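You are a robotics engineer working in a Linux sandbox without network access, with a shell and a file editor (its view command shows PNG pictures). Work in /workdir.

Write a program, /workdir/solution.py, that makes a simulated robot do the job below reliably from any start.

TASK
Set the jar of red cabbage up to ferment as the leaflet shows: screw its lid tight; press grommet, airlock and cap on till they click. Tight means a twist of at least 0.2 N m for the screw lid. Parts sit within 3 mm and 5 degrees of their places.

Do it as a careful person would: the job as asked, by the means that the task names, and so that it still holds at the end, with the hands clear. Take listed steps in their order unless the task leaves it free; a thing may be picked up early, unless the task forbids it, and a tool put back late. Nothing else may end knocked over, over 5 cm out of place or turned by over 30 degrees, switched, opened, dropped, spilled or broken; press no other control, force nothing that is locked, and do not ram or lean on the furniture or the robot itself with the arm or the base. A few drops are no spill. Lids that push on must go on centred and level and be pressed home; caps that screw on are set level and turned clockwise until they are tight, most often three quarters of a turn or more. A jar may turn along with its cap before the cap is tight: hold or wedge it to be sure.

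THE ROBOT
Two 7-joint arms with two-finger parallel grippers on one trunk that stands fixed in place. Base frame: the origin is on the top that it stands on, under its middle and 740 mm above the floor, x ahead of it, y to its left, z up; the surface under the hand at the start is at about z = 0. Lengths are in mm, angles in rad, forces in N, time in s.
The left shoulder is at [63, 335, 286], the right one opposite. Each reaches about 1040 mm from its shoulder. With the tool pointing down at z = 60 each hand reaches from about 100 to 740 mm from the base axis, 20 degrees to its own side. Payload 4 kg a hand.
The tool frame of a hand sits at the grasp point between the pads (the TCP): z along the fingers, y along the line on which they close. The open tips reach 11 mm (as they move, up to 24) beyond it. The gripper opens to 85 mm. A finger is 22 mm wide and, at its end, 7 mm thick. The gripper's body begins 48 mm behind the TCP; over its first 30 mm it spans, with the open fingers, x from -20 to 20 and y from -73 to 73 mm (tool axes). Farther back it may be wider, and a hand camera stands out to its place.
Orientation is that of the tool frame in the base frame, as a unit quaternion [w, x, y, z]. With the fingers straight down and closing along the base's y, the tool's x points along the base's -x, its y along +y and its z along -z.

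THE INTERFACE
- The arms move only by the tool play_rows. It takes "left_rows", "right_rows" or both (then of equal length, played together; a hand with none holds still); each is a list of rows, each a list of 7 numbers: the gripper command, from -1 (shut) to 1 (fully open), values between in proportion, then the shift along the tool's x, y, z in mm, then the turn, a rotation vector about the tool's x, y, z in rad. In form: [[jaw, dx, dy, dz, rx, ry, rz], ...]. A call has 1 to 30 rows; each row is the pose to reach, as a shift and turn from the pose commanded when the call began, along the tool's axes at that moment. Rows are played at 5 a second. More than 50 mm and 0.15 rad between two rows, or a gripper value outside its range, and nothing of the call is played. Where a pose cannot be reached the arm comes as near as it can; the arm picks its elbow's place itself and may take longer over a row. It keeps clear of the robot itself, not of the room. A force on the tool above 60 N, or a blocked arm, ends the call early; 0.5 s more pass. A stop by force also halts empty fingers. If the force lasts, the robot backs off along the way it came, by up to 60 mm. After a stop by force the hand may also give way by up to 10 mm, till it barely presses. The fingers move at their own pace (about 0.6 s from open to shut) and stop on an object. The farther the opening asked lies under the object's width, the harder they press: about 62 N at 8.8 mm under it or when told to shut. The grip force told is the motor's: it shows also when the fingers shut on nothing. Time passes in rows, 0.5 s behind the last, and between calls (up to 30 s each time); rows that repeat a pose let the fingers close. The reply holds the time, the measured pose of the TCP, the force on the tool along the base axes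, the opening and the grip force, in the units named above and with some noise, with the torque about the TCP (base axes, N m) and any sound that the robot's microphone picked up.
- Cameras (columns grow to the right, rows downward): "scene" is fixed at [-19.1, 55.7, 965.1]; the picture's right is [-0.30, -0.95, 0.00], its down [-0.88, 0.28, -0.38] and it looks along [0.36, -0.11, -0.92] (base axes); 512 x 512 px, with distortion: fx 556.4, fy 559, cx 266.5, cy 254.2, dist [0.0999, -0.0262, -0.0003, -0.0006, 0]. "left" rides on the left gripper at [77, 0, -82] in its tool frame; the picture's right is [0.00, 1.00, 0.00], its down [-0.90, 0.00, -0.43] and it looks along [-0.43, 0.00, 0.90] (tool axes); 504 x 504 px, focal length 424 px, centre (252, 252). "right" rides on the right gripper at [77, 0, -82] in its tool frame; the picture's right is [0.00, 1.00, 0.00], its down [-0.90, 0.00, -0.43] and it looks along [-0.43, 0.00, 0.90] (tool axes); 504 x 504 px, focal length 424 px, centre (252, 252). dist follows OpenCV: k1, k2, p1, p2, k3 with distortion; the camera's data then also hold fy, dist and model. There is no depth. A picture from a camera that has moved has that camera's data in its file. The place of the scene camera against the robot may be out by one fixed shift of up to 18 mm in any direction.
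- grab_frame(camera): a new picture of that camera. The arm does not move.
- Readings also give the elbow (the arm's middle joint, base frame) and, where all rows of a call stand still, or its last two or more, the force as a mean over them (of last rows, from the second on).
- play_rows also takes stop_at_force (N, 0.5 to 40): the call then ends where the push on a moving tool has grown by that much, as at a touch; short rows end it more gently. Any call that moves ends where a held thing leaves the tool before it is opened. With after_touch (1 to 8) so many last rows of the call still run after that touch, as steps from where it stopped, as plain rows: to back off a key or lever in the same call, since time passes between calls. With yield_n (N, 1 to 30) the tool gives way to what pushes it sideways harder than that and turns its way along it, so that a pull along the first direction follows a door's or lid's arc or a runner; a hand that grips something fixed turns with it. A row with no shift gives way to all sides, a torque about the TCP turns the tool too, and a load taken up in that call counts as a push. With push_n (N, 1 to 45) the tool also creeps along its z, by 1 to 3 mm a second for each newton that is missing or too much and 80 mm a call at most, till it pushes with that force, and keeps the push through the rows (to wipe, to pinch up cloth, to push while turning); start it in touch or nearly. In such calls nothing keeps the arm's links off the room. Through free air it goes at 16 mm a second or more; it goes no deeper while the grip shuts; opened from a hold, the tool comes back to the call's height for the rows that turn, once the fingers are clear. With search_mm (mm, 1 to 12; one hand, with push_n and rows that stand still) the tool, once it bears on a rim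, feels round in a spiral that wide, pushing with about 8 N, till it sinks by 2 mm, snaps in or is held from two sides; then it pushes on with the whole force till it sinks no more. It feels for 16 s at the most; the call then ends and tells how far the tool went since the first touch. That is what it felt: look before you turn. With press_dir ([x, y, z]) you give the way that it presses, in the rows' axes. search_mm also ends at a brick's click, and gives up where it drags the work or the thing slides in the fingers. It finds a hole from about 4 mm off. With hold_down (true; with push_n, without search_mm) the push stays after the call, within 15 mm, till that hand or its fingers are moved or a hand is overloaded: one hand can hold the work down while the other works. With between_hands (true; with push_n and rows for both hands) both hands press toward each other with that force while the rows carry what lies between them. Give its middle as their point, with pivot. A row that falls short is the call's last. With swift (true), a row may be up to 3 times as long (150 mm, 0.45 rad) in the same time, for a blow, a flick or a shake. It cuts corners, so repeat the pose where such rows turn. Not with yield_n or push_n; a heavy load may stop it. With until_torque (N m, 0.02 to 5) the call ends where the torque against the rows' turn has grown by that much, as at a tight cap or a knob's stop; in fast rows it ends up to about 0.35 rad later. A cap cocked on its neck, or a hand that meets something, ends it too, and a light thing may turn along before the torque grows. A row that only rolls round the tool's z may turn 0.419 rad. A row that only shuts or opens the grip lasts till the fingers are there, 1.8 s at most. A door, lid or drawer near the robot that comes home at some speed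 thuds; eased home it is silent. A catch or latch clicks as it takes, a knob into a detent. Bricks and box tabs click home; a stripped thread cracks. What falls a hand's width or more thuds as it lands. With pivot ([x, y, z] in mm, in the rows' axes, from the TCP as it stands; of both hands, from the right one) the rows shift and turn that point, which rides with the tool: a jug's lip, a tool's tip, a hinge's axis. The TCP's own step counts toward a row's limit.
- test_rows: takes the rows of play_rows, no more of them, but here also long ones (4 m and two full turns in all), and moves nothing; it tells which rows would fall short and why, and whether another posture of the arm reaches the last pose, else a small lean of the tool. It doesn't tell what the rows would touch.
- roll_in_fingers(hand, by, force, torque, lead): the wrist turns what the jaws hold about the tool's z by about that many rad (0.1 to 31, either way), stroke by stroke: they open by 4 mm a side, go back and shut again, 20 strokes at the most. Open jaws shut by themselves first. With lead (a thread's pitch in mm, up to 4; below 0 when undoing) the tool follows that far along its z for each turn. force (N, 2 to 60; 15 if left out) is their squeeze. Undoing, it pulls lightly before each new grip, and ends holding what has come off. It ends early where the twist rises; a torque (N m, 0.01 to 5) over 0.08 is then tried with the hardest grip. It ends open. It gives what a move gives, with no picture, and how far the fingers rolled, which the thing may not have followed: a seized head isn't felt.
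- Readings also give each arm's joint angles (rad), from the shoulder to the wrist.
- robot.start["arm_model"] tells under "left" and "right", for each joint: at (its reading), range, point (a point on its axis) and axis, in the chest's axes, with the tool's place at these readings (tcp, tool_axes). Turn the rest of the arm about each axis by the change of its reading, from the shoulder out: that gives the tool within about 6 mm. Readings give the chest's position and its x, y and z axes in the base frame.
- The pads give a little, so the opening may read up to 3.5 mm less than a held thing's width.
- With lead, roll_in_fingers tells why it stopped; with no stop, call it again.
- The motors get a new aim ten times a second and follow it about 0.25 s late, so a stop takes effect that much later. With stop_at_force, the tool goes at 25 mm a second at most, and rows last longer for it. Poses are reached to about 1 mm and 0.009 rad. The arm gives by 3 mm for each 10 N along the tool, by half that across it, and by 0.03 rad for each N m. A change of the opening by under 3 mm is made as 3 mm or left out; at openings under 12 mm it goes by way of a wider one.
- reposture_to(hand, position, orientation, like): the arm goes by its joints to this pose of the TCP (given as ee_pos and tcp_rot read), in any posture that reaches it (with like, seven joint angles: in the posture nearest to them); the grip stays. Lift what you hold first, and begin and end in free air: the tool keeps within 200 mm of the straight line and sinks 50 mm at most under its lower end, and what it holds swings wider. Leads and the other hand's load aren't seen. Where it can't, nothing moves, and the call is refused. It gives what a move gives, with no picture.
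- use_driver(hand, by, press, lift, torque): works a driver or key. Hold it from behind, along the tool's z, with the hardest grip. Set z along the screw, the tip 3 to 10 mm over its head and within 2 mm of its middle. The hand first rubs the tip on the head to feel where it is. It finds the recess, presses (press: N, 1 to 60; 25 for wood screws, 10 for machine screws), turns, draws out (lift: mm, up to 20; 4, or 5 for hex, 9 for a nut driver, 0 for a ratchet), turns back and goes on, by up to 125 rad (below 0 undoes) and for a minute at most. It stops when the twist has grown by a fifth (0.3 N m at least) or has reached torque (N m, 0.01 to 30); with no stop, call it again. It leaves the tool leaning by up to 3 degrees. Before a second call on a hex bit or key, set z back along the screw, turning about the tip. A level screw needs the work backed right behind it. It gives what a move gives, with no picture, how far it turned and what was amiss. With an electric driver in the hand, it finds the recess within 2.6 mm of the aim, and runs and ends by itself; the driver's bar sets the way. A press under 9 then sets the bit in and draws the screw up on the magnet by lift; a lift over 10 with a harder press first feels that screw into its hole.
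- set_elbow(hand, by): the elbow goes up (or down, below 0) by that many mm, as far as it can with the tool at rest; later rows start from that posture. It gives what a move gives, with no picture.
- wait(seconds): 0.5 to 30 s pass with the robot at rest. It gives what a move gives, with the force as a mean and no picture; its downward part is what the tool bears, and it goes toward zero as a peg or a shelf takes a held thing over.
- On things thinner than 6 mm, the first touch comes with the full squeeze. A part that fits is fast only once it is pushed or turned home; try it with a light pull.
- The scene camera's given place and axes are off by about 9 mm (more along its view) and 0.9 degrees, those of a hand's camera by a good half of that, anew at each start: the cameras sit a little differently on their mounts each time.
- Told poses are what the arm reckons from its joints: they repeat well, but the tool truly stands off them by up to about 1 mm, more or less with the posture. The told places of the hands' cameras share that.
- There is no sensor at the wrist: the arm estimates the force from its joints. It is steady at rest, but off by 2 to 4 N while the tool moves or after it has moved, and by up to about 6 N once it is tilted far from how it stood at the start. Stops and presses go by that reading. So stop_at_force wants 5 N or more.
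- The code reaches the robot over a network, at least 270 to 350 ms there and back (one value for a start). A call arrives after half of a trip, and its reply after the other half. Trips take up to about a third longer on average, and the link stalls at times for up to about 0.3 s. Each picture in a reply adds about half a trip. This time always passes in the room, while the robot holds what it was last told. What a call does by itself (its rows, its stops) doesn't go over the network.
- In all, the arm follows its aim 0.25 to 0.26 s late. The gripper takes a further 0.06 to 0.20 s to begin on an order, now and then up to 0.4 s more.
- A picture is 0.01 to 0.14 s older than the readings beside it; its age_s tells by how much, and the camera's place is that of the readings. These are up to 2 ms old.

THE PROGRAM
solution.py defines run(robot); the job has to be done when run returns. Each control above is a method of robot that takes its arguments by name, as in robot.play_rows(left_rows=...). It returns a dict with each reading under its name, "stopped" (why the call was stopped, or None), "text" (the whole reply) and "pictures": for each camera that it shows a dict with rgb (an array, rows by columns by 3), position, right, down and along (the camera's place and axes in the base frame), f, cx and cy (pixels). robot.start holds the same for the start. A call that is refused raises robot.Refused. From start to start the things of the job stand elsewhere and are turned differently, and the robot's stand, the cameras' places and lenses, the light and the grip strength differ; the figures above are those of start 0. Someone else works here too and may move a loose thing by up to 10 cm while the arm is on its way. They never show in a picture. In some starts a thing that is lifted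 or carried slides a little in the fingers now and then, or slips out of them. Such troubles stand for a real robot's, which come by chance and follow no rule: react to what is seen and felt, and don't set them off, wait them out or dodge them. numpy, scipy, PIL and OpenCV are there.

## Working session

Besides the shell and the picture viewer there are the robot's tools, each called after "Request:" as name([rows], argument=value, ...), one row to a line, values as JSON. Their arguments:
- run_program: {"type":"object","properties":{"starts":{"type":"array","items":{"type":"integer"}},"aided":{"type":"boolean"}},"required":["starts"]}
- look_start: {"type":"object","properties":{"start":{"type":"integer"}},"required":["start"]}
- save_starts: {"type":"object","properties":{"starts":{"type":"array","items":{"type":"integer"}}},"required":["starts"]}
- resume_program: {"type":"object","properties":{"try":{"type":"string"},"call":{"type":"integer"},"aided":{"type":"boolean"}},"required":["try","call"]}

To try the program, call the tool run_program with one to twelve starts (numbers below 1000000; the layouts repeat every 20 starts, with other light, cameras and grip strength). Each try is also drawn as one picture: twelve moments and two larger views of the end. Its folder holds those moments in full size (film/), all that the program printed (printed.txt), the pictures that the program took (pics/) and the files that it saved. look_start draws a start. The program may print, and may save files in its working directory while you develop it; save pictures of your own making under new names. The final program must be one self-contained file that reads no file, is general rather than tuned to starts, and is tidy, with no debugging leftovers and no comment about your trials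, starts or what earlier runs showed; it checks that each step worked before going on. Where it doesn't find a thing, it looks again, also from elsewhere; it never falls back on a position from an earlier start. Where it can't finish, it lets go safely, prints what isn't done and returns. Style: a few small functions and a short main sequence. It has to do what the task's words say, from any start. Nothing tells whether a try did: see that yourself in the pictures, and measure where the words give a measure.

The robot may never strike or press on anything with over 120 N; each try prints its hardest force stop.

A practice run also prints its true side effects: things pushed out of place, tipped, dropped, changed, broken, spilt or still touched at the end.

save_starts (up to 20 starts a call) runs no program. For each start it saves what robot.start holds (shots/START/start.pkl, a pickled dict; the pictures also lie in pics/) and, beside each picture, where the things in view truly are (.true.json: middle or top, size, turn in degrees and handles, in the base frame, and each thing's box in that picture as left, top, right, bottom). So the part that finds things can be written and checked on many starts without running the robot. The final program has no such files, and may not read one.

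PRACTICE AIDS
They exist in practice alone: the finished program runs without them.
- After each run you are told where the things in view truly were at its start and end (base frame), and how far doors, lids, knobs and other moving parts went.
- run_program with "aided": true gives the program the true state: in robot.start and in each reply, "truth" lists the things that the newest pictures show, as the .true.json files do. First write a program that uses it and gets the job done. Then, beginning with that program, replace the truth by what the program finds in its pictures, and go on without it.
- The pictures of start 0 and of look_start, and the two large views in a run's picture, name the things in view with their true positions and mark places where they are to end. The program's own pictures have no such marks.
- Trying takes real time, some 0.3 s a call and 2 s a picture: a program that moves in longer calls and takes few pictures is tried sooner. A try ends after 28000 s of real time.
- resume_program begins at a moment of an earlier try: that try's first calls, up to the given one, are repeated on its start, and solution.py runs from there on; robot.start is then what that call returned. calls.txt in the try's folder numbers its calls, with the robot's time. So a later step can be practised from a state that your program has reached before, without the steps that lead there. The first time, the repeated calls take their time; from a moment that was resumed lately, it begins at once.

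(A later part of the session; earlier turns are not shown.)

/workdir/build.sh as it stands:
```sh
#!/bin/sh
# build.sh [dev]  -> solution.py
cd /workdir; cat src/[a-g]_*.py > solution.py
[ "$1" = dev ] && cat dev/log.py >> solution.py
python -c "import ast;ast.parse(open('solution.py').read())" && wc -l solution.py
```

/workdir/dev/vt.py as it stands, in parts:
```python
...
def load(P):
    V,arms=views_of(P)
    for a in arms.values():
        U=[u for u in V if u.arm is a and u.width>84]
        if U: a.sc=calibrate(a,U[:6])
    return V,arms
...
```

```bash
cd /workdir && cat src/g_steps.py dev/log.py; cat dev/e37.py dev/etruth.py dev/elib.py
```

```text
# ---------------------------------------------------------------- the steps

TRIES = 7
LID_PUSH = 36.0
LID_TWIST = 0.55                # N m, leaving room for the error of the reading


def take(scene, part):
    """Pick a part up, looking twice on the way down; gives the arm that holds it."""
    arm, hold, tool = plan_grip(scene, part)
    on_part = inverse(scene.poses[part]) @ tool
    scene.grips.append((arm, tool))
    scene.make_room(arm)
    arm.swing(arm.above(tool))
    arm.opening = part.width + 14
    for rise, doubt in ((LOOK_RISE, 6), (30, 2)):
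        arm.glide(raised(tool, rise))
        view = arm.look()
        if tilt(scene.poses[part]) > 1:
            scene.check_ends(part, view)
        scene.refit(part, view, doubt)
        tool = scene.poses[part] @ on_part
    come_down(arm, tool, part.width + 14)
    arm.grip(part.width - part.squeeze)
    if not arm.holds() or not -part.squeeze - 2 < arm.width - part.width < 6:
        arm.grip(part.width + 14)
        raise Trouble("the grip did not take")
    arm.load, arm.source = inverse(hold), tool
    arm.glide(raised(tool, LOOK_RISE))
    return arm


def put_back(scene, arm, part):
    """Set a held part down where it was taken."""
    scene.make_room(arm)
    arm.swing(arm.above(arm.source))
    arm.glide(raised(arm.source, 30))
    arm.lower(arm.source[2, 3] - 8, 16)
    arm.grip(part.width + 14)
    arm.load, scene.poses[part] = None, arm.pose @ arm.load
    arm.rise(60)


def check_grip(arm):
    if not arm.holds():
        raise Trouble("it slipped out of the fingers")


def check_load(scene, arm, part):
    """Look at how a part sits in the fingers; gives the view."""
    check_grip(arm)
    view = arm.look()
    squash = np.diag([1, (arm.width + 0.7) / part.width if arm.width < part.width - 2 else 1, 1, 1])
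    where, score = simplest(part, view.tool @ arm.load @ squash, view.tool @ pose(z=15),
                            ((0.7, 0.5, 0.7, 0, 0.002, 0), (5, 0.7, 5, 0.01, 0.08, 0.01)), [view], [], 0.1)
    if score > SEEN:
        arm.load = inverse(view.tool) @ where @ inverse(squash)
    scene.poses[part] = view.tool @ arm.load
    return view


def aimed(tool, load, seat):
    """The tool's pose, turned no more than need be, that has its load upright on a seat."""
    tool = pose(0, 0, 0, *np.cross((tool @ load)[:3, 2], UP)) @ tool
    return pose(*(seat - tool @ load)[:3, 3]) @ tool


def seat_by_feel(arm, part, height):
    """Lower a part till it rests, and check that the tool then stands at about the height expected."""
    allowed = part.proud + part.drop + 2
    if arm.lower(height - 8, allowed + 8) < 1.5:
        raise Trouble("there is nothing under it")
    if part.press is not None and arm.pose[2, 3] > height + part.proud:
        arm.feel_in()
    check_grip(arm)
    if arm.pose[2, 3] > height + allowed:
        raise Trouble(f"it stuck {arm.pose[2, 3] - height:.0f} mm too high")


def set_on(scene, arm, part):
    """Carry a part over the jar, line it up by eye, lower it by feel and let go."""
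    view = check_load(scene, arm, part)
    _, tool = nearest(arm.aim, approaches(arm, scene.seat(part), inverse(arm.load), part.width + 8,
                                          surroundings(scene, arm, part, *scene.stack)))
    if tool is None:
        raise Trouble("no way to the jar in this grip")
    entry = scene.top() - part.seat
    scene.make_room(arm)
    carry(scene, arm, part, vantage(scene, part, raised(tool, entry + 16), view))
    scene.refit(part.base, check_load(scene, arm, part), 6)
    arm.glide(raised(aimed(tool, arm.load, scene.seat(part)), entry + 16))
    view = check_load(scene, arm, part)
    if LID in scene.fast:
        scene.refine(part.base, view)
    tool = aimed(tool, arm.load, scene.seat(part))
    arm.glide(raised(tool, entry + 14))
    seat_by_feel(arm, part, tool[2, 3])
    arm.grip(part.width + 8)
    if part is RING:
        shed_ring(arm)
    arm.load, scene.poses[part] = None, scene.seat(part)
    scene.stack.append(part)
    arm.glide(raised(arm.aim, entry + 25))


def shed_ring(arm):
    """The ring may cling to the inner finger: dip that into the neck and twist it free."""
    arm.lower(JAR_RIM - 17 + fingertip(arm.width), np.inf)
    arm.play(np.outer((1, 1, 0, -1, -1, 0, 0), (0, 0, 0, 0, 0, 0.12)))


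def sits(part, off, lean, loose):
    """Whether a part is home, or loosely in its place and ready to be brought home."""
    if loose:
        return length(off[:2]) < 6 and off[2] < 2.5 + part.proud and lean < 6.5 / radius_of(part)
    return length(off[:2]) < (2.7 if part is FLOAT else 4) and off[2] < 2.5 and lean < 0.07


def inspect(scene, arm, part, loose, yaw=0.0):
    """Check from above, and if need be from another side, that a part sits on the jar.

    Gives the pose of the tool over its seat, at the table's height, and how far its top is off sideways.
    """
    proud, top = part.proud * loose, top_of(part) * UP
    spreads = (1.5, 1.5, 0.5 + proud / 2, 0, 0, 0), (5, 5, 6, 0.12, 0.12, 0)
    for turn in (yaw, -1.0):
        scene.find(JAR)
        tool = arm.outward(apply(scene.seat(part), top + (proud + 55) * UP), turn)
        scene.make_room(arm)
        arm.swing(arm.above(tool))
        arm.opening = 85
        arm.glide(tool)
        view = arm.look()
        if LID in scene.fast:
            scene.refit(CUP if part is FLOAT else LID, view, 6)
        seat = scene.seat(part)
        where, score = simplest(part, raised(seat, proud / 2), middle(part, seat), spreads, [view], scene.hiders(part),
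                                0.1 if loose else 0.2)
        seen = score > SEEN and coloured(part, where, [view], scene.hiders(part))
        off = apply(where, top) - apply(seat, top)
        if seen and sits(part, off, tilt(where), loose):
            tool[:3, 3] = *seat[:2, 3], 0
            return tool, off[:2]
        if turn == yaw and LID not in scene.fast:
            scene.lose(JAR)
    if part not in scene.fast and (loose or part not in FINISH):
        scene.stack.remove(part)
        scene.poses[part] = where
        if not seen:
            scene.lose(part)
    raise Trouble("it does not sit right")


def over(scene, arm, part, yaw=0.0):
    """The tool's pose, at the table's height, over a part that sits loosely on the jar."""
    tool, off = inspect(scene, arm, part, True, yaw)
    return pose(*off / 2) @ tool


def come_down(arm, tool, opening):
    """Bring the fingers, at an opening, down round something."""
    arm.opening = opening
    arm.glide(raised(tool, 28))
    if arm.lower(tool[2, 3], 2.5) > 2.5:
        raise Trouble("the fingers met something on the way down")


def settle_ring(scene, arm, ring):
    """Centre the ring by closing the fingers round it and its ledge, one way and then across."""
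    tool = raised(over(scene, arm, ring, 0.8), ring.seat - 3 + fingertip(77))
    for turn in (0.0, np.pi / 2):
        come_down(arm, tool @ pose(rz=turn), 85)
        arm.grip(76.5)
        arm.grip(85)
        arm.rise(28)


def yielding(arm, rest):
    """A shift in the tool's axes that gives way to a sideways force."""
    return np.clip(0.2 * (arm.force - rest)[:2], -1, 1) @ arm.pose[:2, :3]


def press(scene, arm, part):
    """Push a part home with the fingertips."""
    tool = over(scene, arm, part)
    home = part.seat + top_of(part) + fingertip(part.press)
    arm.opening = part.press
    arm.glide(raised(tool, home + part.proud + 8))
    rest, clicks = arm.force, arm.clicks
    arm.lower(home - 3, 20)
    for _ in range(16):
        if arm.clicks > clicks or arm.force[2] - rest[2] > 49:
            break
        arm.play(np.outer((0.5, 1, 1), np.r_[yielding(arm, rest) + 2.2 * UP, 0, 0, 0]))
    gap = arm.pose[2, 3] - home
    arm.rise(60)
    if arm.clicks == clicks and abs(gap) > 1.5:
        raise Trouble("it did not click")
    scene.fast.add(part)


def centre_float(scene, arm, part):
    """If the float hangs off the middle, slide it over with a light touch of the shut fingertips."""
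    tool, off = inspect(scene, arm, part, True)
    scene.fast.add(part)
    if length(off) > 2:
        touch = part.seat + top_of(part) + fingertip(0)
        arm.opening = 0
        arm.glide(pose(*off / 2, touch + 12) @ tool)
        arm.lower(touch - 5, 12)
        arm.bear_down(5)
        arm.play(np.outer((0.3, 0.6, 1, 1), np.r_[-off @ arm.pose[:2, :3], 0, 0, 0]))
        arm.rise(40)


def bears_twist(arm):
    """Turn on in small steps; tells whether the lid stands a twist well over the one asked."""
    arm.bear_down(LID_PUSH)
    for _ in range(6):
        arm.play(np.outer((0.5, 1, 1, 1), (0, 0, 0, 0, 0, 0.035)), push_n=LID_PUSH)
        if arm.torque[2] > LID_TWIST:
            return True
    return False


def turn_lid(arm):
    """Half a turn clockwise, bearing down so that the jar stays put; tells whether the lid came tight."""
    rest = arm.force
    arm.bear_down(LID_PUSH)
    for _ in range(3):
        give = yielding(arm, rest)
        stopped = arm.play([np.r_[give * min(1, row / 4), 0, 0, 0.05 * row] for row in range(1, 21)],
                           push_n=LID_PUSH, until_torque=0.4)
        if (stopped or arm.torque[2] > LID_TWIST) and bears_twist(arm):
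            return True
    return False


def screw(scene, arm, lid):
    """Screw the lid tight, stroke by stroke."""
    tool = raised(over(scene, arm, lid, 1.7), lid.seat + 32 + fingertip(lid.width))
    scene.fast.add(lid)
    for _ in range(6):
        come_down(arm, tool, lid.width + 16)
        arm.grip(lid.width - 12)
        check_grip(arm)
        tight = turn_lid(arm)
        arm.bear_down(1)
        arm.grip(lid.width + 16)
        arm.rise(30)
        if tight:
            return
        angle = step_of(inverse(tool) @ arm.pose)[5] % (2 * np.pi)
        arm.play(np.linspace(0, (0, 0, 0, 0, 0, -angle), 13)[1:])
    raise Trouble("it did not come tight")


FINISH = {RING: settle_ring, LID: screw, GROMMET: press, CUP: press, FLOAT: centre_float, CAP: press}


def fit_part(scene, part):
    """Carry on with a part from where it is now: in the open, in a hand or on the jar."""
    arm = next((arm for arm in scene.arms if arm.load is not None), None)
    scene.find(LEAFLET, JAR, part)
    if part not in scene.stack:
        arm = arm or take(scene, part)
        set_on(scene, arm, part)
    arm = arm or scene.arms[int(scene.poses[JAR][1, 3] > 0)]
    if part in FINISH:
        FINISH[part](scene, arm, part)
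    inspect(scene, arm, part, False)


def recover(scene, part, let_go):
    """Lift the hands clear; forget a part that has fallen, and if told so put back one that is still held."""
    for arm in scene.arms:
        if arm.pose[2, 3] < TRAVEL_HEIGHT - 60:
            arm.rise(60)
        if arm.load is not None and not arm.holds():
            arm.load = None
            scene.lose(part)
        if arm.load is not None and let_go:
            put_back(scene, arm, part)


def persist(scene, part):
    """Try a part several times, now and then with a new grip; tells whether it is on."""
    scene.grips.clear()
    for count in range(TRIES):
        try:
            if count:
                recover(scene, part, count % 3 == 0)
            fit_part(scene, part)
            return True
        except (Trouble, scene.refused) as trouble:
            print(f"{part.name}: {trouble}")
            if isinstance(trouble, Missing):
                break
    return False


def withdraw(scene, part):
    """Let go safely and take the hands away."""
    for _ in range(3):
        try:
            recover(scene, part, True)
            for arm in scene.arms:
                arm.park()
            return
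        except (Trouble, scene.refused) as trouble:
            print(f"Withdrawing: {trouble}")


def run(robot):
    scene = Scene(robot)
    for index, part in enumerate(PARTS):
        if not persist(scene, part):
            print("Not done:", ", ".join(left.name for left in PARTS[index:]))
            break
    withdraw(scene, part)


# ================================================================ DEV ONLY
import pickle, time, traceback
np.set_printoptions(suppress=True, precision=1, linewidth=200)
_L = open('log.txt', 'w'); _PICS = []; _S = {'T': {}, 'n': 0, 'clock': 0, 'scene': None}
def _log(*a): print('%3d %5.0f' % (_S['n'], _S['clock']), *a, file=_L, flush=True)
_TN={'leaflet':'leaflet','drying rest':'drying rest','jar':'jar of red cabbage','press grid':'press grid','weight':'stoneware weight','sealing ring':'sealing ring','screw lid':'screw lid','grommet':'grommet','airlock cup':'airlock cup','float':'float','airlock cap':'airlock cap'}
_MID={'leaflet':(96.5,0,133),'drying rest':(-65,0,17),'jar':(0,0,70),'press grid':(0,0,15.5),'weight':(0,0,12.5),'sealing ring':(0,0,3.2),'screw lid':(0,0,22),'grommet':(0,0,9),'airlock cup':(0,0,35.5),'float':(0,0,17),'airlock cap':(0,0,7.5)}
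_THINGS = (LEAFLET, JAR, REST) + PARTS
def _err(th, W):
    t = _S['T'].get(_TN[th.name])
    return (apply(W, np.array(_MID[th.name], float)) - t['centre'], 'true', t['centre'], 'tilt', t['tilt']) if t else ('?',)
class _Robot:
    def __init__(s, r): s.r = r; s.start = r.start; s.Refused = r.Refused
    def __getattr__(s, name):
        f = getattr(s.r, name)
        def call(**k):
            _S['n'] += 1
            try: rep = f(**k)
            except s.r.Refused as e:
                _log('  REFUSED', name, str(e)[:200]); raise
            _S['clock'] = rep.get('clock', _S['clock'])
            if name == 'grab_frame':
                t = rep.get('truth') or []
                t = t.get('things', t) if isinstance(t, dict) else t
                _S['T'] = {x['name']: x for x in t if 'centre' in x and not (x['name'] == 'leaflet' and not (abs(x['centre'][1]) < 300 and x['centre'][0] < 600))}
                A = [a for a in _S['scene'].arms if a.side == k['camera']][0]
                p = dict(rep['pictures'][A.side]); p.update(side=A.side, p=A.pose[:3, 3], R=A.pose[:3, :3], w=float(A.width), truth=t, n=_S['n'], load=A.load,
                                                           poses={t.name: w.copy() for t, w in _S['scene'].poses.items()}, stack=[t.name for t in _S['scene'].stack])
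                _PICS.append(p)
            else:
                h = k.get('hand') or ('left' if 'left_rows' in k else 'right')
                o = {a: b for a, b in k.items() if a in ('push_n', 'stop_at_force', 'search_mm')}
                x = {a: b for a, b in rep.items() if not a.startswith(('left', 'right', 'chest')) and a not in ('text', 'clock', 'truth', 'pictures', 'stopped')}
                _log('   .', name[:4], h[0], np.array(rep[h + '_ee_pos']), 'F', np.array(rep[h + '_contact_force']), 'Tz', rep[h + '_ft_torque'][2], 'w', rep[h + '_gripper_width'], 'g%d' % rep[h + '_grasp_force'],
                     'q', np.array(rep[h + '_joint angles'])[[2, 6]], ','.join(a[:4] for a in o), rep.get('heard', ''), (rep['stopped'] or '').split('): ')[-1][:(150 if 'search_mm' in k else 36)])
            return rep
        return call
_fit = fit
def fit(shape, where, frame, spread, views, hiders, rounds=12):
    r = _fit(shape, where, frame, spread, views, hiders, rounds)
    if rounds == 15: _S['two'] = _S.get('two', '') + '/%d' % (100 * r[1])
    return r
_match = match
def match(thing, where, by, views, hiders, rounds=12):
    r = _match(thing, where, by, views, hiders, rounds); _S.pop('two', '')
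    if len(views) > 1: _S['sc'] = _S.get('sc', '') + ' %d' % (100 * r[1])
    else: _note([thing], where, None, by, r)
    return r
_simplest = simplest
def simplest(thing, where, frame, spreads, views, hiders, *m):
    _S['two'] = ''
    r = _simplest(thing, where, frame, spreads, views, hiders, *m)
    if len(views) == 1: _note([thing], where, frame, spreads, r)
    _S.pop('two', '')
    return r
def _note(th, where, frame, spread, r):
    if 1:
        _log('fit', 'pic%d' % (len(_PICS) - 1), th[0].name, '%.2f' % r[1] + _S.pop('two', ''), 'moved', (r[0] - where)[:3, 3], 'tilt %.1f' % np.degrees(tilt(r[0])), 'err', *_err(th[0], r[0]))
        _PICS[-1].setdefault('fits', []).append((th[0].name, where, frame, spread, r[0], r[1]))
def _wrap(name, owner=None):
    f = getattr(owner, name) if owner else globals()[name]
    def g(*a, **k):
        _log('>>', name, *[getattr(x, 'name', getattr(x, 'side', '')) for x in a])
        try: r = f(*a, **k)
        except Trouble as e:
            _log('!!', name, e); raise
        if isinstance(r, float): _log('<<', name, '%.1f' % r)
        return r
    if owner: setattr(owner, name, g)
    else: globals()[name] = g
for _n in ('take', 'set_on', 'screw', 'press', 'inspect', 'put_back', 'settle_ring', 'centre_float'):
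    if _n in globals(): _wrap(_n)
FINISH = {k: globals()[v.__name__] for k, v in FINISH.items()}
_wrap('survey', Scene)
_search = Scene.search
def _s(self, th, views, *a):
    r = _search(self, th, views, *a); W = self.poses.get(th); _log('search', th.name, None if W is None else (apply(W, np.array(_MID[th.name], float)), round(float(np.degrees(tilt(W))))), _S.pop('sc', '')); return r
Scene.search = _s
_init = Scene.__init__
def _i(self, robot): _init(self, robot); _S['scene'] = self
Scene.__init__ = _i
_run = run
def run(robot):
    try: _run(_Robot(robot))
    except Exception: _log(traceback.format_exc()); print(traceback.format_exc()[-600:])
    finally: pickle.dump(_PICS, open('pics.pkl', 'wb'))
# RESUME = number of parts already on the jar when a try is resumed
import os
def _resume(n, skip):
    global PARTS_TODO
    init = Scene.__init__
    def i(self, robot):
        init(self, robot); self.stack = [JAR] + list(PARTS[:n]); self.fast = set(PARTS[3:min(n, skip)])
        for a in self.arms:
            a.opening = float(a.width)
            if a.pose[2, 3] < 280: a.rise(40)
    Scene.__init__ = i
    fp = fit_part
    globals()['fit_part'] = lambda scene, part: None if part in PARTS[:skip] else fp(scene, part)
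def _offset(**offs):
    f = aimed
    def g(tool, load, seat):
        for p in PARTS:
            if abs(seat[2, 3] - p.seat) < 0.01 and p.name.split()[-1] in offs: seat = pose(*offs[p.name.split()[-1]]) @ seat
        return f(tool, load, seat)
    globals()['aimed'] = g
_TN={'leaflet':'leaflet','drying rest':'drying rest','jar':'jar of red cabbage','press grid':'press grid','weight':'stoneware weight','sealing ring':'sealing ring','screw lid':'screw lid','grommet':'grommet','airlock cup':'airlock cup','float':'float','airlock cap':'airlock cap'}
_MID={'leaflet':(96.5,0,133),'drying rest':(-65,0,17),'jar':(0,0,70),'press grid':(0,0,15.5),'weight':(0,0,12.5),'sealing ring':(0,0,3.2),'screw lid':(0,0,22),'grommet':(0,0,9),'airlock cup':(0,0,35.5),'float':(0,0,17),'airlock cap':(0,0,7.5)}
PICS=[]
def shot(robot, arm, tag=''):
    r = robot.grab_frame(camera=arm.side); t = r['truth']; t = t.get('things', t) if isinstance(t, dict) else t
    p = dict(r['pictures'][arm.side]); p.update(side=arm.side, p=arm.pose[:3, 3], R=arm.pose[:3, :3], w=float(arm.width), truth=t, tag=tag); PICS.append(p)
    return {x['name']: x for x in t if 'centre' in x}
def run(robot):
    S = Scene(robot); T = {}
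    for a in S.arms:
        S.make_room(a); a.grip(85)
        for yaw in np.linspace(-2.6, 2.6, 6):
            a.swing(a.outward(np.array([290., 130 * a.sign, TRAVEL_HEIGHT]), yaw)); T.update(shot(robot, a, 'survey'))
    todo = [p for p in PARTS if p is not CUP and _TN[p.name] in T and T[_TN[p.name]]['tilt'] > 3]
    for p in sorted(todo, key=lambda p: T[_TN[p.name]]['centre'][1]):
        x = T[_TN[p.name]]; c = np.array(x['centre'], float); print(p.name, x)
        a = S.arms[int(c[1] < 0)] if abs(c[1]) < 150 or min(length(c[:2] - b.shoulder[:2]) for b in S.arms) < 260 else S.arms[int(c[1] < 0)]
        if length(c[:2] - a.shoulder[:2]) < 260: a = S.arms[a is S.arms[0]]
        S.make_room(a)
        for yaw in (-1.2, 0.3, 1.9):
            try:
                t = a.outward(c + 18 * UP, yaw); a.opening = min(85, 2 * radius_of(p) + 14)
                a.swing(a.above(t))
                for h in (100, 45): a.glide(raised(t, h)); shot(robot, a, p.name)
            except (Trouble, robot.Refused) as e: print('  ', e)
    pickle.dump(PICS, open('pics.pkl', 'wb'))
_TN={'leaflet':'leaflet','drying rest':'drying rest','jar':'jar of red cabbage','press grid':'press grid','weight':'stoneware weight','sealing ring':'sealing ring','screw lid':'screw lid','grommet':'grommet','airlock cup':'airlock cup','float':'float','airlock cap':'airlock cap'}
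_MID={'leaflet':(96.5,0,133),'drying rest':(-65,0,17),'jar':(0,0,70),'press grid':(0,0,15.5),'weight':(0,0,12.5),'sealing ring':(0,0,3.2),'screw lid':(0,0,22),'grommet':(0,0,9),'airlock cup':(0,0,35.5),'float':(0,0,17),'airlock cap':(0,0,7.5)}
PICS=[]
def shot(robot, arm, tag=''):
    r = robot.grab_frame(camera=arm.side); t = r['truth']; t = t.get('things', t) if isinstance(t, dict) else t
    p = dict(r['pictures'][arm.side]); p.update(side=arm.side, p=arm.pose[:3, 3], R=arm.pose[:3, :3], w=float(arm.width), truth=t, tag=tag); PICS.append(p)
    return {x['name']: x for x in t if 'centre' in x}

import pickle
np.set_printoptions(suppress=True, precision=1, linewidth=200)
def TR(robot, arm):
    t = robot.grab_frame(camera=arm.side)['truth']; t = t.get('things', t) if isinstance(t, dict) else t
    return {x['name']: x for x in t if 'centre' in x}
```

```bash
cd /workdir && ./build.sh dev && python -c "import solution"
```

```text
1296 solution.py
```

Request:
run_program(starts=[100,101,102,103,104,105])

```text
start 100: the program ran to its end; ended at 763 s after 301 calls; force stops 0; side effects: none; picture: runs/047_start100/film.png
truly, at the start (base frame, mm): jar of red cabbage middle [268.0, -102.0, 70.0], turned -90.0 degrees; press grid middle [478.0, -232.0, 16.0], turned 173.0 degrees; stoneware weight middle [384.0, -371.0, 13.0], turned 63.0 degrees; sealing ring middle [186.0, 112.0, 19.0], turned -90.0 degrees; float middle [430.0, -145.0, 17.0], turned -90.0 degrees; screw lid middle [301.0, -233.0, 22.0], turned -8.0 degrees; grommet middle [296.0, 86.0, 36.0], turned -90.0 degrees; airlock cup middle [321.0, 183.0, 18.0], turned 48.0 degrees; airlock cap middle [156.0, -37.0, 8.0], turned 179.0 degrees; leaflet middle [454.0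, 94.0, 133.0], turned -90.0 degrees; leaflet middle [721.0, 80.0, 133.0], turned 90.0 degrees; coffee mill middle [255.0, -590.0, 103.0], turned -90.0 degrees; new burr middle [220.0, -460.0, 41.0], turned -90.0 degrees; leaflet middle [529.0, -740.0, 133.0], turned -90.0 degrees; drying rest middle [231.0, 113.0, 17.0], turned -90.0 degrees
truly, at the end (base frame, mm): jar of red cabbage middle [269.0, -102.0, 70.0], turned -90.0 degrees; float middle [430.0, -145.0, 17.0], turned -90.0 degrees; screw lid middle [269.0, -102.0, 142.0], turned 165.0 degrees; grommet middle [269.0, -102.0, 166.0], turned -104.0 degrees; airlock cup middle [321.0, 183.0, 18.0], turned 48.0 degrees; airlock cap middle [156.0, -37.0, 8.0], turned 179.0 degrees; knurled nut middle [255.0, -590.0, 205.0], turned -90.0 degrees; copper hopper middle [255.0, -590.0, 144.0], turned -90.0 degrees; coffee mill middle [255.0, -590.0, 103.0], turned -90.0 degrees; grounds drawer middle [237.0, -590.0, 44.0], turned -90.0 degrees; scrap tray middle [240.0, -755.0, 14.0], turned -90.0 degrees; new burr middle [220.0, -460.0, 41.0], turned -90.0 degrees
airlock cup: the fingers met something on the way down
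airlock cup: the fingers met something on the way down
airlock cup: the fingers met something on the way down
airlock cup: the fingers met something on the way down
airlock cup: the fingers met something on the way down
airlock cup: the fingers met something on the way down
airlock cup: the fingers met something on the way down
Not done: airlock cup, float, airlock cap

start 101: the program ran to its end; ended at 820 s after 335 calls; force stops 0; side effects: none; picture: runs/047_start101/film.png
truly, at the start (base frame, mm): jar of red cabbage middle [280.0, -29.0, 70.0], turned -88.0 degrees; press grid middle [355.0, -247.0, 16.0], turned -90.0 degrees; stoneware weight middle [181.0, -161.0, 13.0], turned -171.0 degrees; sealing ring middle [260.0, 100.0, 19.0], turned -90.0 degrees; float middle [182.0, 239.0, 17.0], turned 13.0 degrees; screw lid middle [226.0, -281.0, 22.0], turned 58.0 degrees; grommet middle [370.0, 73.0, 36.0], turned -90.0 degrees; airlock cup middle [247.0, 192.0, 18.0], turned 142.0 degrees; airlock cap middle [134.0, -26.0, 8.0], turned -89.0 degrees; leaflet middle [529.0, 80.0, 133.0], turned -90.0 degrees; leaflet middle [721.0, 130.0, 133.0], turned 90.0 degrees; drying rest middle [305.0, 100.0, 17.0], turned -90.0 degrees; orange t-shirt middle [757.0, -269.0, 36.0], its own corners (two of the hem, then the upper outer ends) [[836.0, -264.0, 5.0], [764.0, -272.0, 5.0], [708.0, -171.0, 5.0], [812.0, -346.0, 5.0]], the middle of its top edge [673.0, -246.0, 9.0], 20% lying open
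truly, at the end (base frame, mm): jar of red cabbage middle [281.0, -30.0, 70.0], turned -87.0 degrees; screw lid middle [281.0, -30.0, 142.0], turned -129.0 degrees; grommet middle [281.0, -30.0, 166.0], turned -91.0 degrees; airlock cup middle [281.0, -30.0, 190.0], turned 167.0 degrees; airlock cap middle [281.0, -30.0, 222.0], turned -94.0 degrees; knurled nut middle [255.0, -540.0, 205.0], turned -90.0 degrees; copper hopper middle [255.0, -540.0, 144.0], turned -90.0 degrees; coffee mill middle [255.0, -540.0, 103.0], turned -90.0 degrees; grounds drawer middle [237.0, -540.0, 44.0], turned -90.0 degrees; scrap tray middle [240.0, -705.0, 14.0], turned -90.0 degrees

start 102: the program ran to its end; ended at 813 s after 340 calls; force stops 0; side effects: none; picture: runs/047_start102/film.png
truly, at the start (base frame, mm): jar of red cabbage middle [325.0, 14.0, 70.0], turned -111.0 degrees; press grid middle [445.0, -201.0, 16.0], turned 171.0 degrees; stoneware weight middle [285.0, -226.0, 13.0], turned 79.0 degrees; sealing ring middle [260.0, 150.0, 19.0], turned -90.0 degrees; float middle [166.0, 223.0, 17.0], turned -128.0 degrees; screw lid middle [104.0, -133.0, 22.0], turned -109.0 degrees; grommet middle [370.0, 123.0, 36.0], turned -90.0 degrees; airlock cup middle [249.0, 238.0, 18.0], turned -10.0 degrees; airlock cap middle [200.0, -19.0, 8.0], turned -127.0 degrees; leaflet middle [521.0, 122.0, 133.0], turned -92.0 degrees; drying rest middle [305.0, 150.0, 17.0], turned -90.0 degrees; knurled nut middle [255.0, -490.0, 205.0], turned -90.0 degrees; new burr middle [220.0, -360.0, 41.0], turned -90.0 degrees; orange t-shirt middle [757.0, -219.0, 36.0], its own corners (two of the hem, then the upper outer ends) [[836.0, -214.0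, 5.0], [764.0, -222.0, 5.0], [708.0, -121.0, 5.0], [812.0, -296.0, 5.0]], the middle of its top edge [673.0, -196.0, 9.0], 20% lying open; copper hopper middle [255.0, -490.0, 144.0], turned -90.0 degrees; enamel basin middle [760.0, -210.0, 40.0], turned 90.0 degrees
truly, at the end (base frame, mm): jar of red cabbage middle [323.0, 18.0, 70.0], turned -107.0 degrees; screw lid middle [323.0, 18.0, 142.0], turned 70.0 degrees; grommet middle [323.0, 18.0, 166.0], turned -90.0 degrees; airlock cup middle [323.0, 18.0, 190.0], turned 165.0 degrees; airlock cap middle [323.0, 18.0, 222.0], turned -127.0 degrees; knurled nut middle [255.0, -490.0, 205.0], turned -90.0 degrees; copper hopper middle [255.0, -490.0, 144.0], turned -90.0 degrees; coffee mill middle [255.0, -490.0, 103.0], turned -90.0 degrees; grounds drawer middle [237.0, -490.0, 44.0], turned -90.0 degrees; scrap tray middle [240.0, -655.0, 14.0], turned -90.0 degrees

start 103: the program ran to its end; ended at 881 s after 348 calls; force stops 0; side effects: none; picture: runs/047_start103/film.png
truly, at the start (base frame, mm): jar of red cabbage middle [301.0, 64.0, 70.0], turned -95.0 degrees; press grid middle [403.0, -176.0, 16.0], turned -14.0 degrees; stoneware weight middle [305.0, -236.0, 13.0], turned 117.0 degrees; sealing ring middle [256.0, 210.0, 19.0], turned -88.0 degrees; float middle [30.0, 125.0, 17.0], turned 179.0 degrees; screw lid middle [173.0, -60.0, 22.0], turned 178.0 degrees; grommet middle [367.0, 186.0, 36.0], turned -88.0 degrees; airlock cup middle [272.0, 357.0, 18.0], turned -53.0 degrees; airlock cap middle [192.0, 56.0, 8.0], turned 24.0 degrees; leaflet middle [518.0, 166.0, 133.0], turned -88.0 degrees; drying rest middle [301.0, 211.0, 17.0], turned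 -88.0 degrees; knurled nut middle [255.0, -440.0, 205.0], turned -90.0 degrees; copper hopper middle [255.0, -440.0, 144.0], turned -90.0 degrees; leaflet middle [721.0, 230.0, 133.0], turned 90.0 degrees; new burr middle [220.0, -310.0, 41.0], turned -90.0 degrees; orange t-shirt middle [757.0, -169.0, 36.0], its own corners (two of the hem, then the upper outer ends) [[836.0, -164.0, 5.0], [764.0, -172.0, 5.0], [708.0, -71.0, 5.0], [812.0, -246.0, 5.0]], the middle of its top edge [673.0, -146.0, 9.0], 20% lying open
truly, at the end (base frame, mm): jar of red cabbage middle [303.0, 64.0, 70.0], turned -96.0 degrees; stoneware weight middle [305.0, 65.0, 122.0], turned 117.0 degrees; screw lid middle [303.0, 64.0, 142.0], turned -11.0 degrees; grommet middle [303.0, 64.0, 166.0], turned -93.0 degrees; airlock cup middle [303.0, 64.0, 190.0], turned 165.0 degrees; airlock cap middle [303.0, 64.0, 222.0], turned 25.0 degrees; knurled nut middle [255.0, -440.0, 205.0], turned -90.0 degrees; copper hopper middle [255.0, -440.0, 144.0], turned -90.0 degrees; scrap tray middle [240.0, -605.0, 14.0], turned -90.0 degrees; coffee mill middle [255.0, -440.0, 103.0], turned -90.0 degrees; grounds drawer middle [237.0, -440.0, 44.0], turned -90.0 degrees
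grommet: it stuck 6 mm too high

start 104: the program ran to its end; ended at 912 s after 375 calls; force stops 0; side effects: none; picture: runs/047_start104/film.png
truly, at the start (base frame, mm): jar of red cabbage middle [297.0, -6.0, 70.0], turned -87.0 degrees; press grid middle [333.0, -161.0, 16.0], turned -104.0 degrees; stoneware weight middle [422.0, -168.0, 13.0], turned 27.0 degrees; sealing ring middle [227.0, 146.0, 19.0], turned -76.0 degrees; float middle [167.0, 5.0, 17.0], turned 109.0 degrees; screw lid middle [125.0, -120.0, 22.0], turned 73.0 degrees; grommet middle [340.0, 147.0, 36.0], turned -76.0 degrees; airlock cup middle [183.0, 288.0, 18.0], turned 88.0 degrees; airlock cap middle [330.0, 289.0, 8.0], turned 153.0 degrees; leaflet middle [518.0, 124.0, 133.0], turned -90.0 degrees; drying rest middle [271.0, 157.0, 17.0], turned -76.0 degrees; leaflet middle [721.0, 180.0, 133.0], turned 90.0 degrees; knurled nut middle [255.0, -490.0, 205.0], turned -90.0 degrees; orange t-shirt middle [757.0, -219.0, 36.0], its own corners (two of the hem, then the upper outer ends) [[836.0, -214.0, 5.0], [764.0, -222.0, 5.0], [708.0, -121.0, 5.0], [812.0, -296.0, 5.0]], the middle of its top edge [673.0, -196.0, 9.0], 20% lying open; new burr middle [220.0, -360.0, 41.0], turned -90.0 degrees; copper hopper middle [255.0, -490.0, 144.0], turned -90.0 degrees
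truly, at the end (base frame, mm): jar of red cabbage middle [297.0, -7.0, 70.0], turned -87.0 degrees; stoneware weight middle [295.0, -9.0, 122.0], turned 24.0 degrees; float middle [296.0, -6.0, 204.0], turned 107.0 degrees; screw lid middle [297.0, -7.0, 142.0], turned -115.0 degrees; grommet middle [297.0, -7.0, 166.0], turned -76.0 degrees; airlock cup middle [297.0, -7.0, 190.0], turned 136.0 degrees; airlock cap middle [297.0, -7.0, 222.0], turned 155.0 degrees; knurled nut middle [255.0, -490.0, 205.0], turned -90.0 degrees; copper hopper middle [255.0, -490.0, 144.0], turned -90.0 degrees; coffee mill middle [255.0, -490.0, 103.0], turned -90.0 degrees; grounds drawer middle [237.0, -490.0, 44.0], turned -90.0 degrees; scrap tray middle [240.0, -655.0, 14.0], turned -90.0 degrees
weight: the weight is not where it was

start 105: the program ran to its end; ended at 1129 s after 429 calls; force stops 0; side effects: none; picture: runs/047_start105/film.png
truly, at the start (base frame, mm): jar of red cabbage middle [269.0, -46.0, 70.0], turned -83.0 degrees; press grid middle [280.0, -270.0, 16.0], turned 141.0 degrees; stoneware weight middle [95.0, -106.0, 13.0], turned -92.0 degrees; sealing ring middle [141.0, 109.0, 19.0], turned -93.0 degrees; float middle [119.0, 5.0, 17.0], turned 100.0 degrees; screw lid middle [430.0, -237.0, 22.0], turned 81.0 degrees; grommet middle [250.0, 77.0, 36.0], turned -93.0 degrees; airlock cup middle [335.0, 265.0, 18.0], turned 159.0 degrees; airlock cap middle [148.0, 207.0, 8.0], turned -48.0 degrees; leaflet middle [523.0, 61.0, 133.0], turned -91.0 degrees; drying rest middle [186.0, 107.0, 17.0], turned -93.0 degrees
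truly, at the end (base frame, mm): jar of red cabbage middle [269.0, -45.0, 70.0], turned -84.0 degrees; screw lid middle [269.0, -45.0, 142.0], turned -107.0 degrees; airlock cup middle [269.0, -45.0, 190.0], turned 143.0 degrees; airlock cap middle [269.0, -45.0, 222.0], turned -48.0 degrees; knurled nut middle [255.0, -540.0, 205.0], turned -90.0 degrees; copper hopper middle [255.0, -540.0, 144.0], turned -90.0 degrees; coffee mill middle [255.0, -540.0, 103.0], turned -90.0 degrees; grounds drawer middle [237.0, -540.0, 44.0], turned -90.0 degrees; scrap tray middle [240.0, -705.0, 14.0], turned -90.0 degrees
weight: the grip did not take
weight: the weight is not where it was
airlock cup: there is nothing under it
airlock cup: there is nothing under it
airlock cup: there is nothing under it
airlock cup: it lies the other way round
```

```bash
cd /workdir; cat dev/lg.sh dev/l2.sh; grep -an "take airlock cup\|!!" runs/047_start100/log.txt | head -30
```

```text
#!/bin/sh
# lg.sh RUN from to : full log between call numbers;  lg.sh RUN : summary
f=$(ls -d /workdir/runs/$1*)/log.txt
if [ -z "$2" ]; then grep -v '    \. ' $f | grep -v -e ' >> inspect' | cut -c1-130; else awk -v a=$2 -v b=$3 '$1>=a && $1<=b' $f | cut -c1-${4:-150}; fi
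#!/bin/sh
# compact full log between call numbers
/workdir/dev/lg.sh $1 $2 $3 170 | grep -v -e search -e ' repo ' | sed 's/  */ /g; s/\. play //; s/the torque grew.*/TQ/; s/the force on the tool.*/FS/; s/ Tz [^ ]*//; s/ q \[[^]]*\]//; s/\[ /[/g; s/ \]/]/g'
286:238   627 !! take the fingers met something on the way down
302:248   648 !! take the fingers met something on the way down
318:258   668 !! take the fingers met something on the way down
334:268   688 !! take the fingers met something on the way down
350:278   709 !! take the fingers met something on the way down
366:288   728 !! take the fingers met something on the way down
382:298   748 !! take the fingers met something on the way down
```

```bash
cd /workdir && L=$(grep -an "take airlock cup" runs/047_start100/log.txt | head -1 | cut -d: -f1); grep -a "search airlock cup" runs/047_start100/log.txt; sed -n "$L,$((L+50))p" runs/047_start100/log.txt | cut -c1-190
```

```text
 29    79 search airlock cup (array([320.3, 182.3,  18. ]), 90)  40 47
 29    79 search airlock cup (array([320.6, 182.2,  18. ]), 90)  44 51sed: -e expression #1, char 1: unknown command: ','
```

```bash
cd /workdir && dev/l2.sh 047_start100 228 270
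```

```text
228 596 fit pic45 screw lid 0.55 moved [0.3 -0.2 0.] tilt 0.0 err ?
228 596 fit pic45 grommet 0.60/59/63 moved [0.1 0. 0.1] tilt 0.0 err ?
228 596 >> take airlock cup
229 600 r [267.5 -103. 340.] F [-0.1 1.4 -1.1] w 85.2 g0 
232 618 l [319.1 188.8 124.] F [-1.3 0.6 2.4] w 50.4 g0 
233 618 fit pic46 airlock cup 0.56 moved [0.7 1. 0.] tilt 90.0 err ?
233 618 fit pic46 airlock cup 0.52 moved [-0.2 0.4 0.] tilt 90.0 err ?
233 618 fit pic46 airlock cup 0.56 moved [0.7 1. 0.] tilt 90.0 err ?
234 621 l [319.7 189.6 64.4] F [-0.9 0. 1.9] w 50.4 g0 
235 621 fit pic47 airlock cup 0.62 moved [-0.2 0.2 0.] tilt 90.0 err ?
235 621 fit pic47 airlock cup 0.61 moved [0.3 -0. 0.] tilt 90.0 err ?
235 621 fit pic47 airlock cup 0.62 moved [-0.2 0.2 0.] tilt 90.0 err ?
236 623 l [319.6 189.3 62.4] F [-1.3 0. 1.1] w 50.4 g0 
237 626 l [319.6 190.1 46.2] F [-0.3 1.1 3.2] w 50.4 g0 stop FS
238 627 l [319.8 190.2 46.2] F [-0.7 1.6 3.4] w 50.4 g0 stop FS
238 627 !! take the fingers met something on the way down
239 630 l [319.3 190.3 106.3] F [-0.8 1.4 1.8] w 50.4 g0 
239 630 >> take airlock cup
240 635 l [318.3 189.5 339.6] F [-1. 1.1 1.] w 50.4 g0 
242 639 l [319.3 190.2 123.7] F [-1. 1.5 1.8] w 50.4 g0 
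243 639 fit pic48 airlock cup 0.58 moved [0.1 -0.4 0.] tilt 90.0 err ?
243 639 fit pic48 airlock cup 0.54 moved [0.2 -0.7 0.] tilt 90.0 err ?
243 639 fit pic48 airlock cup 0.58 moved [0.1 -0.4 0.] tilt 90.0 err ?
244 642 l [319.9 189.4 63.7] F [-0.4 0.1 2.] w 50.4 g0 
245 642 fit pic49 airlock cup 0.62 moved [-0.1 0.3 0.] tilt 90.0 err ?
245 642 fit pic49 airlock cup 0.63 moved [0.5 -0. 0.] tilt 90.0 err ?
245 642 fit pic49 airlock cup 0.62 moved [-0.1 0.3 0.] tilt 90.0 err ?
246 644 l [319.7 189.6 61.7] F [-1.2 -0.2 1.8] w 50.4 g0 
247 646 l [319.7 189.5 46.6] F [-0.7 0.4 2.] w 50.4 g0 stop FS
248 648 l [319.9 189.7 46.4] F [-0.3 0.8 1.2] w 50.4 g0 stop FS
248 648 !! take the fingers met something on the way down
249 650 l [319.5 189.8 106.9] F [-0.7 0.5 1.3] w 50.4 g0 
249 650 >> take airlock cup
250 656 l [320. 188.7 340.2] F [-0.4 0.1 1.] w 50.4 g0 
252 659 l [319.3 189.8 123.7] F [-0.6 -0.3 2.5] w 50.4 g0 
253 659 fit pic50 airlock cup 0.56 moved [-0. -0.4 0.] tilt 90.0 err ?
253 659 fit pic50 airlock cup 0.51 moved [-0.2 -0.1 0.] tilt 90.0 err ?
253 659 fit pic50 airlock cup 0.56 moved [-0. -0.4 0.] tilt 90.0 err ?
254 662 l [319.4 189.5 63.7] F [-0.5 0. 2.] w 50.4 g0 
255 662 fit pic51 airlock cup 0.60 moved [0.1 0.3 0.] tilt 90.0 err ?
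255 662 fit pic51 airlock cup 0.61 moved [0.4 -0.2 0.] tilt 90.0 err ?
255 662 fit pic51 airlock cup 0.60 moved [0.1 0.3 0.] tilt 90.0 err ?
256 664 l [320.2 189.3 62.2] F [-0.3 0. 2.] w 50.4 g0 
257 667 l [319.6 189.8 46.8] F [-0.6 0.3 2.7] w 50.4 g0 stop FS
258 668 l [320. 189.7 46.2] F [-0.4 0. 3.] w 50.4 g0 stop FS
258 668 !! take the fingers met something on the way down
259 671 l [319.6 190.1 106.7] F [0. 0.6 1.3] w 50.4 g0 
259 671 >> take airlock cup
260 676 l [319.8 188.9 340.1] F [-0.2 1.5 1.8] w 50.4 g0 
262 680 l [319.5 189.6 123.9] F [-0.4 -0.4 2.] w 50.4 g0 
263 680 fit pic52 airlock cup 0.58 moved [0.1 -0.1 0.] tilt 90.0 err ?
263 680 fit pic52 airlock cup 0.53 moved [0.3 0.3 0.] tilt 90.0 err ?
263 680 fit pic52 airlock cup 0.58 moved [0.1 -0.1 0.] tilt 90.0 err ?
264 682 l [319.8 189.6 64.1] F [-0.9 0.6 3.] w 50.4 g0 
265 682 fit pic53 airlock cup 0.62 moved [-0.2 0.3 0.] tilt 90.0 err ?
265 682 fit pic53 airlock cup 0.62 moved [0.1 -0.2 0.] tilt 90.0 err ?
265 682 fit pic53 airlock cup 0.62 moved [-0.2 0.3 0.] tilt 90.0 err ?
266 684 l [319.7 189.7 62.1] F [-0.4 1. 2.7] w 50.4 g0 
267 687 l [320.1 189.9 46.2] F [0.2 0.1 2.6] w 50.4 g0 stop FS
268 688 l [320.2 190.2 46.1] F [-0.1 0.7 2.] w 50.4 g0 stop FS
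268 688 !! take the fingers met something on the way down
269 691 l [319.8 190.1 106.1] F [-0.1 -0.8 1.5] w 50.4 g0 
269 691 >> take airlock cup
270 696 l [319.4 188.1 340.2] F [0.3 0.1 1.9] w 50.4 g0 
```

```bash
cd /workdir && grep -a '!!' runs/047_start105/log.txt; grep -a "search airlock cup" runs/047_start105/log.txt
```

```text
 62   194 !! take the grip did not take
 67   210 !! take the weight is not where it was
289   806 !! set_on there is nothing under it
299   825 !! set_on there is nothing under it
309   844 !! set_on there is nothing under it
323   888 !! take it lies the other way round
 28    80 search airlock cup (array([335.3, 268.7,  18. ]), 90)  19 8 13 5 12 11 18 7 0 13 7 14
 28    80 search airlock cup (array([313.8, 273.5,  18. ]), 90)  23 9 4 15 13 12 24 7 0 13 7 12
 96   300 search airlock cup (array([313.8, 273.7,  18. ]), 90)  23 8 7 15 6 12 25 12 2 12 0 10
```

```bash
cd /workdir && ls runs/047_start100 runs/047_start100/film; grep -a "^23[6-9]" runs/047_start100/calls.txt | cut -c1-400; awk '$1==237 || $1==238' runs/047_start100/log.txt; cat dev/show.py | head -40; python - <<'E'
import pickle, numpy as np
np.set_printoptions(suppress=True, precision=2, linewidth=200)
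P=pickle.load(open('runs/047_start100/pics.pkl','rb'))
for i in (47,49,51,53,55,57,59):
    p=P[i]; print(i,p['side'],p['p'],p['R'][:,2],p['R'][:,0])
print({k:(v[:3,3], v[:3,0], v[:3,2]) for k,v in P[47]['poses'].items() if k in ('leaflet','drying rest','airlock cup')})
E
```

```text
runs/047_start100:
calls.txt
film
film.png
log.txt
pics
pics.pkl
printed.txt
solution.py

runs/047_start100/film:
00_0s.png
01_33s.png
02_75s.png
03_136s.png
04_175s.png
05_219s.png
06_273s.png
07_344s.png
08_428s.png
09_505s.png
10_626s.png
11_763s.png
236 623.4 s play_rows
237 625.9 s play_rows
238 627.3 s play_rows
239 630.1 s play_rows
237   626    . play l [319.6 190.1  46.2] F [-0.3  1.1  3.2] Tz 0.02 w 50.4 g0 q [-0.1 -2.3] stop  the force on the tool changed by as 
238   627    . play l [319.8 190.2  46.2] F [-0.7  1.6  3.4] Tz 0.01 w 50.4 g0 q [-0.1 -2.3] stop  the force on the tool changed by as 
238   627 !! take the fingers met something on the way down
"""show.py RUN pic[,pic..] [crop] : pictures with the fits drawn"""
exec(open('/workdir/dev/vt.py').read())
BY={t.name:t for t in (LEAFLET,JAR,REST)+PARTS}
def run_views(run):
    P=pickle.load(open(glob.glob(f'/workdir/runs/{run}*/pics.pkl')[0],'rb')); V,arms=views_of(P)
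    for a in arms.values():
        U=[v for v in V[:12] if v.arm is a]
        if U: calibrate(a,U)
    for v,p in zip(V,P): v.p=p
    S=Scene.__new__(Scene); S.stack=[JAR]+[BY[n] for n in P[12]['stack'][1:]]; S.poses={BY[n]:w for n,w in P[12]['poses'].items()}
    for a in arms.values(): S.true_up(a,V[:12])
    return V
if __name__=='__main__':
    V=run_views(sys.argv[1]); crop=float(sys.argv[3]) if len(sys.argv)>3 else None; ims=[]; idx=[int(i) for i in sys.argv[2].split(',')]
    for i in idx:
        v=V[i]; it=[(BY[f[0]].shape,f[4],[]) for f in v.p.get('fits',[])]
        ims.append(draw(v,it,crop,3) if it else v.rgb)
    n=len(ims); cols=min(n,3) if n!=4 else 2; sheet(ims,'/workdir/tmp/m.png',cols,{1:700,2:500,3:400}[cols],idx)
47 left [319.7 189.6  64.4] [-0.18 -0.19 -0.97] [-0.74  0.67  0.  ]
49 left [319.9 189.4  63.7] [-0.17 -0.19 -0.97] [-0.74  0.67 -0.  ]
51 left [319.4 189.5  63.7] [-0.17 -0.19 -0.97] [-0.74  0.67 -0.  ]
53 left [319.8 189.6  64.1] [-0.17 -0.19 -0.97] [-0.74  0.67  0.  ]
55 left [319.9 190.   64.2] [-0.17 -0.19 -0.97] [-0.74  0.67  0.  ]
57 left [319.7 189.6  63.8] [-0.17 -0.19 -0.97] [-0.74  0.67  0.  ]
59 left [319.4 189.9  64.2] [-0.17 -0.19 -0.97] [-0.74  0.67  0.  ]
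{'leaflet': (array([358.88,  92.72,   0.  ]), array([1.  , 0.01, 0.  ]), array([0., 0., 1.])), 'drying rest': (array([295.14, 112.26,   0.  ]), array([1., 0., 0.]), array([0., 0., 1.])), 'airlock cup': (array([294.71, 206.73,  18.  ]), array([ 0., -0., -1.]), array([ 0.74, -0.67,  0.  ]))}
```

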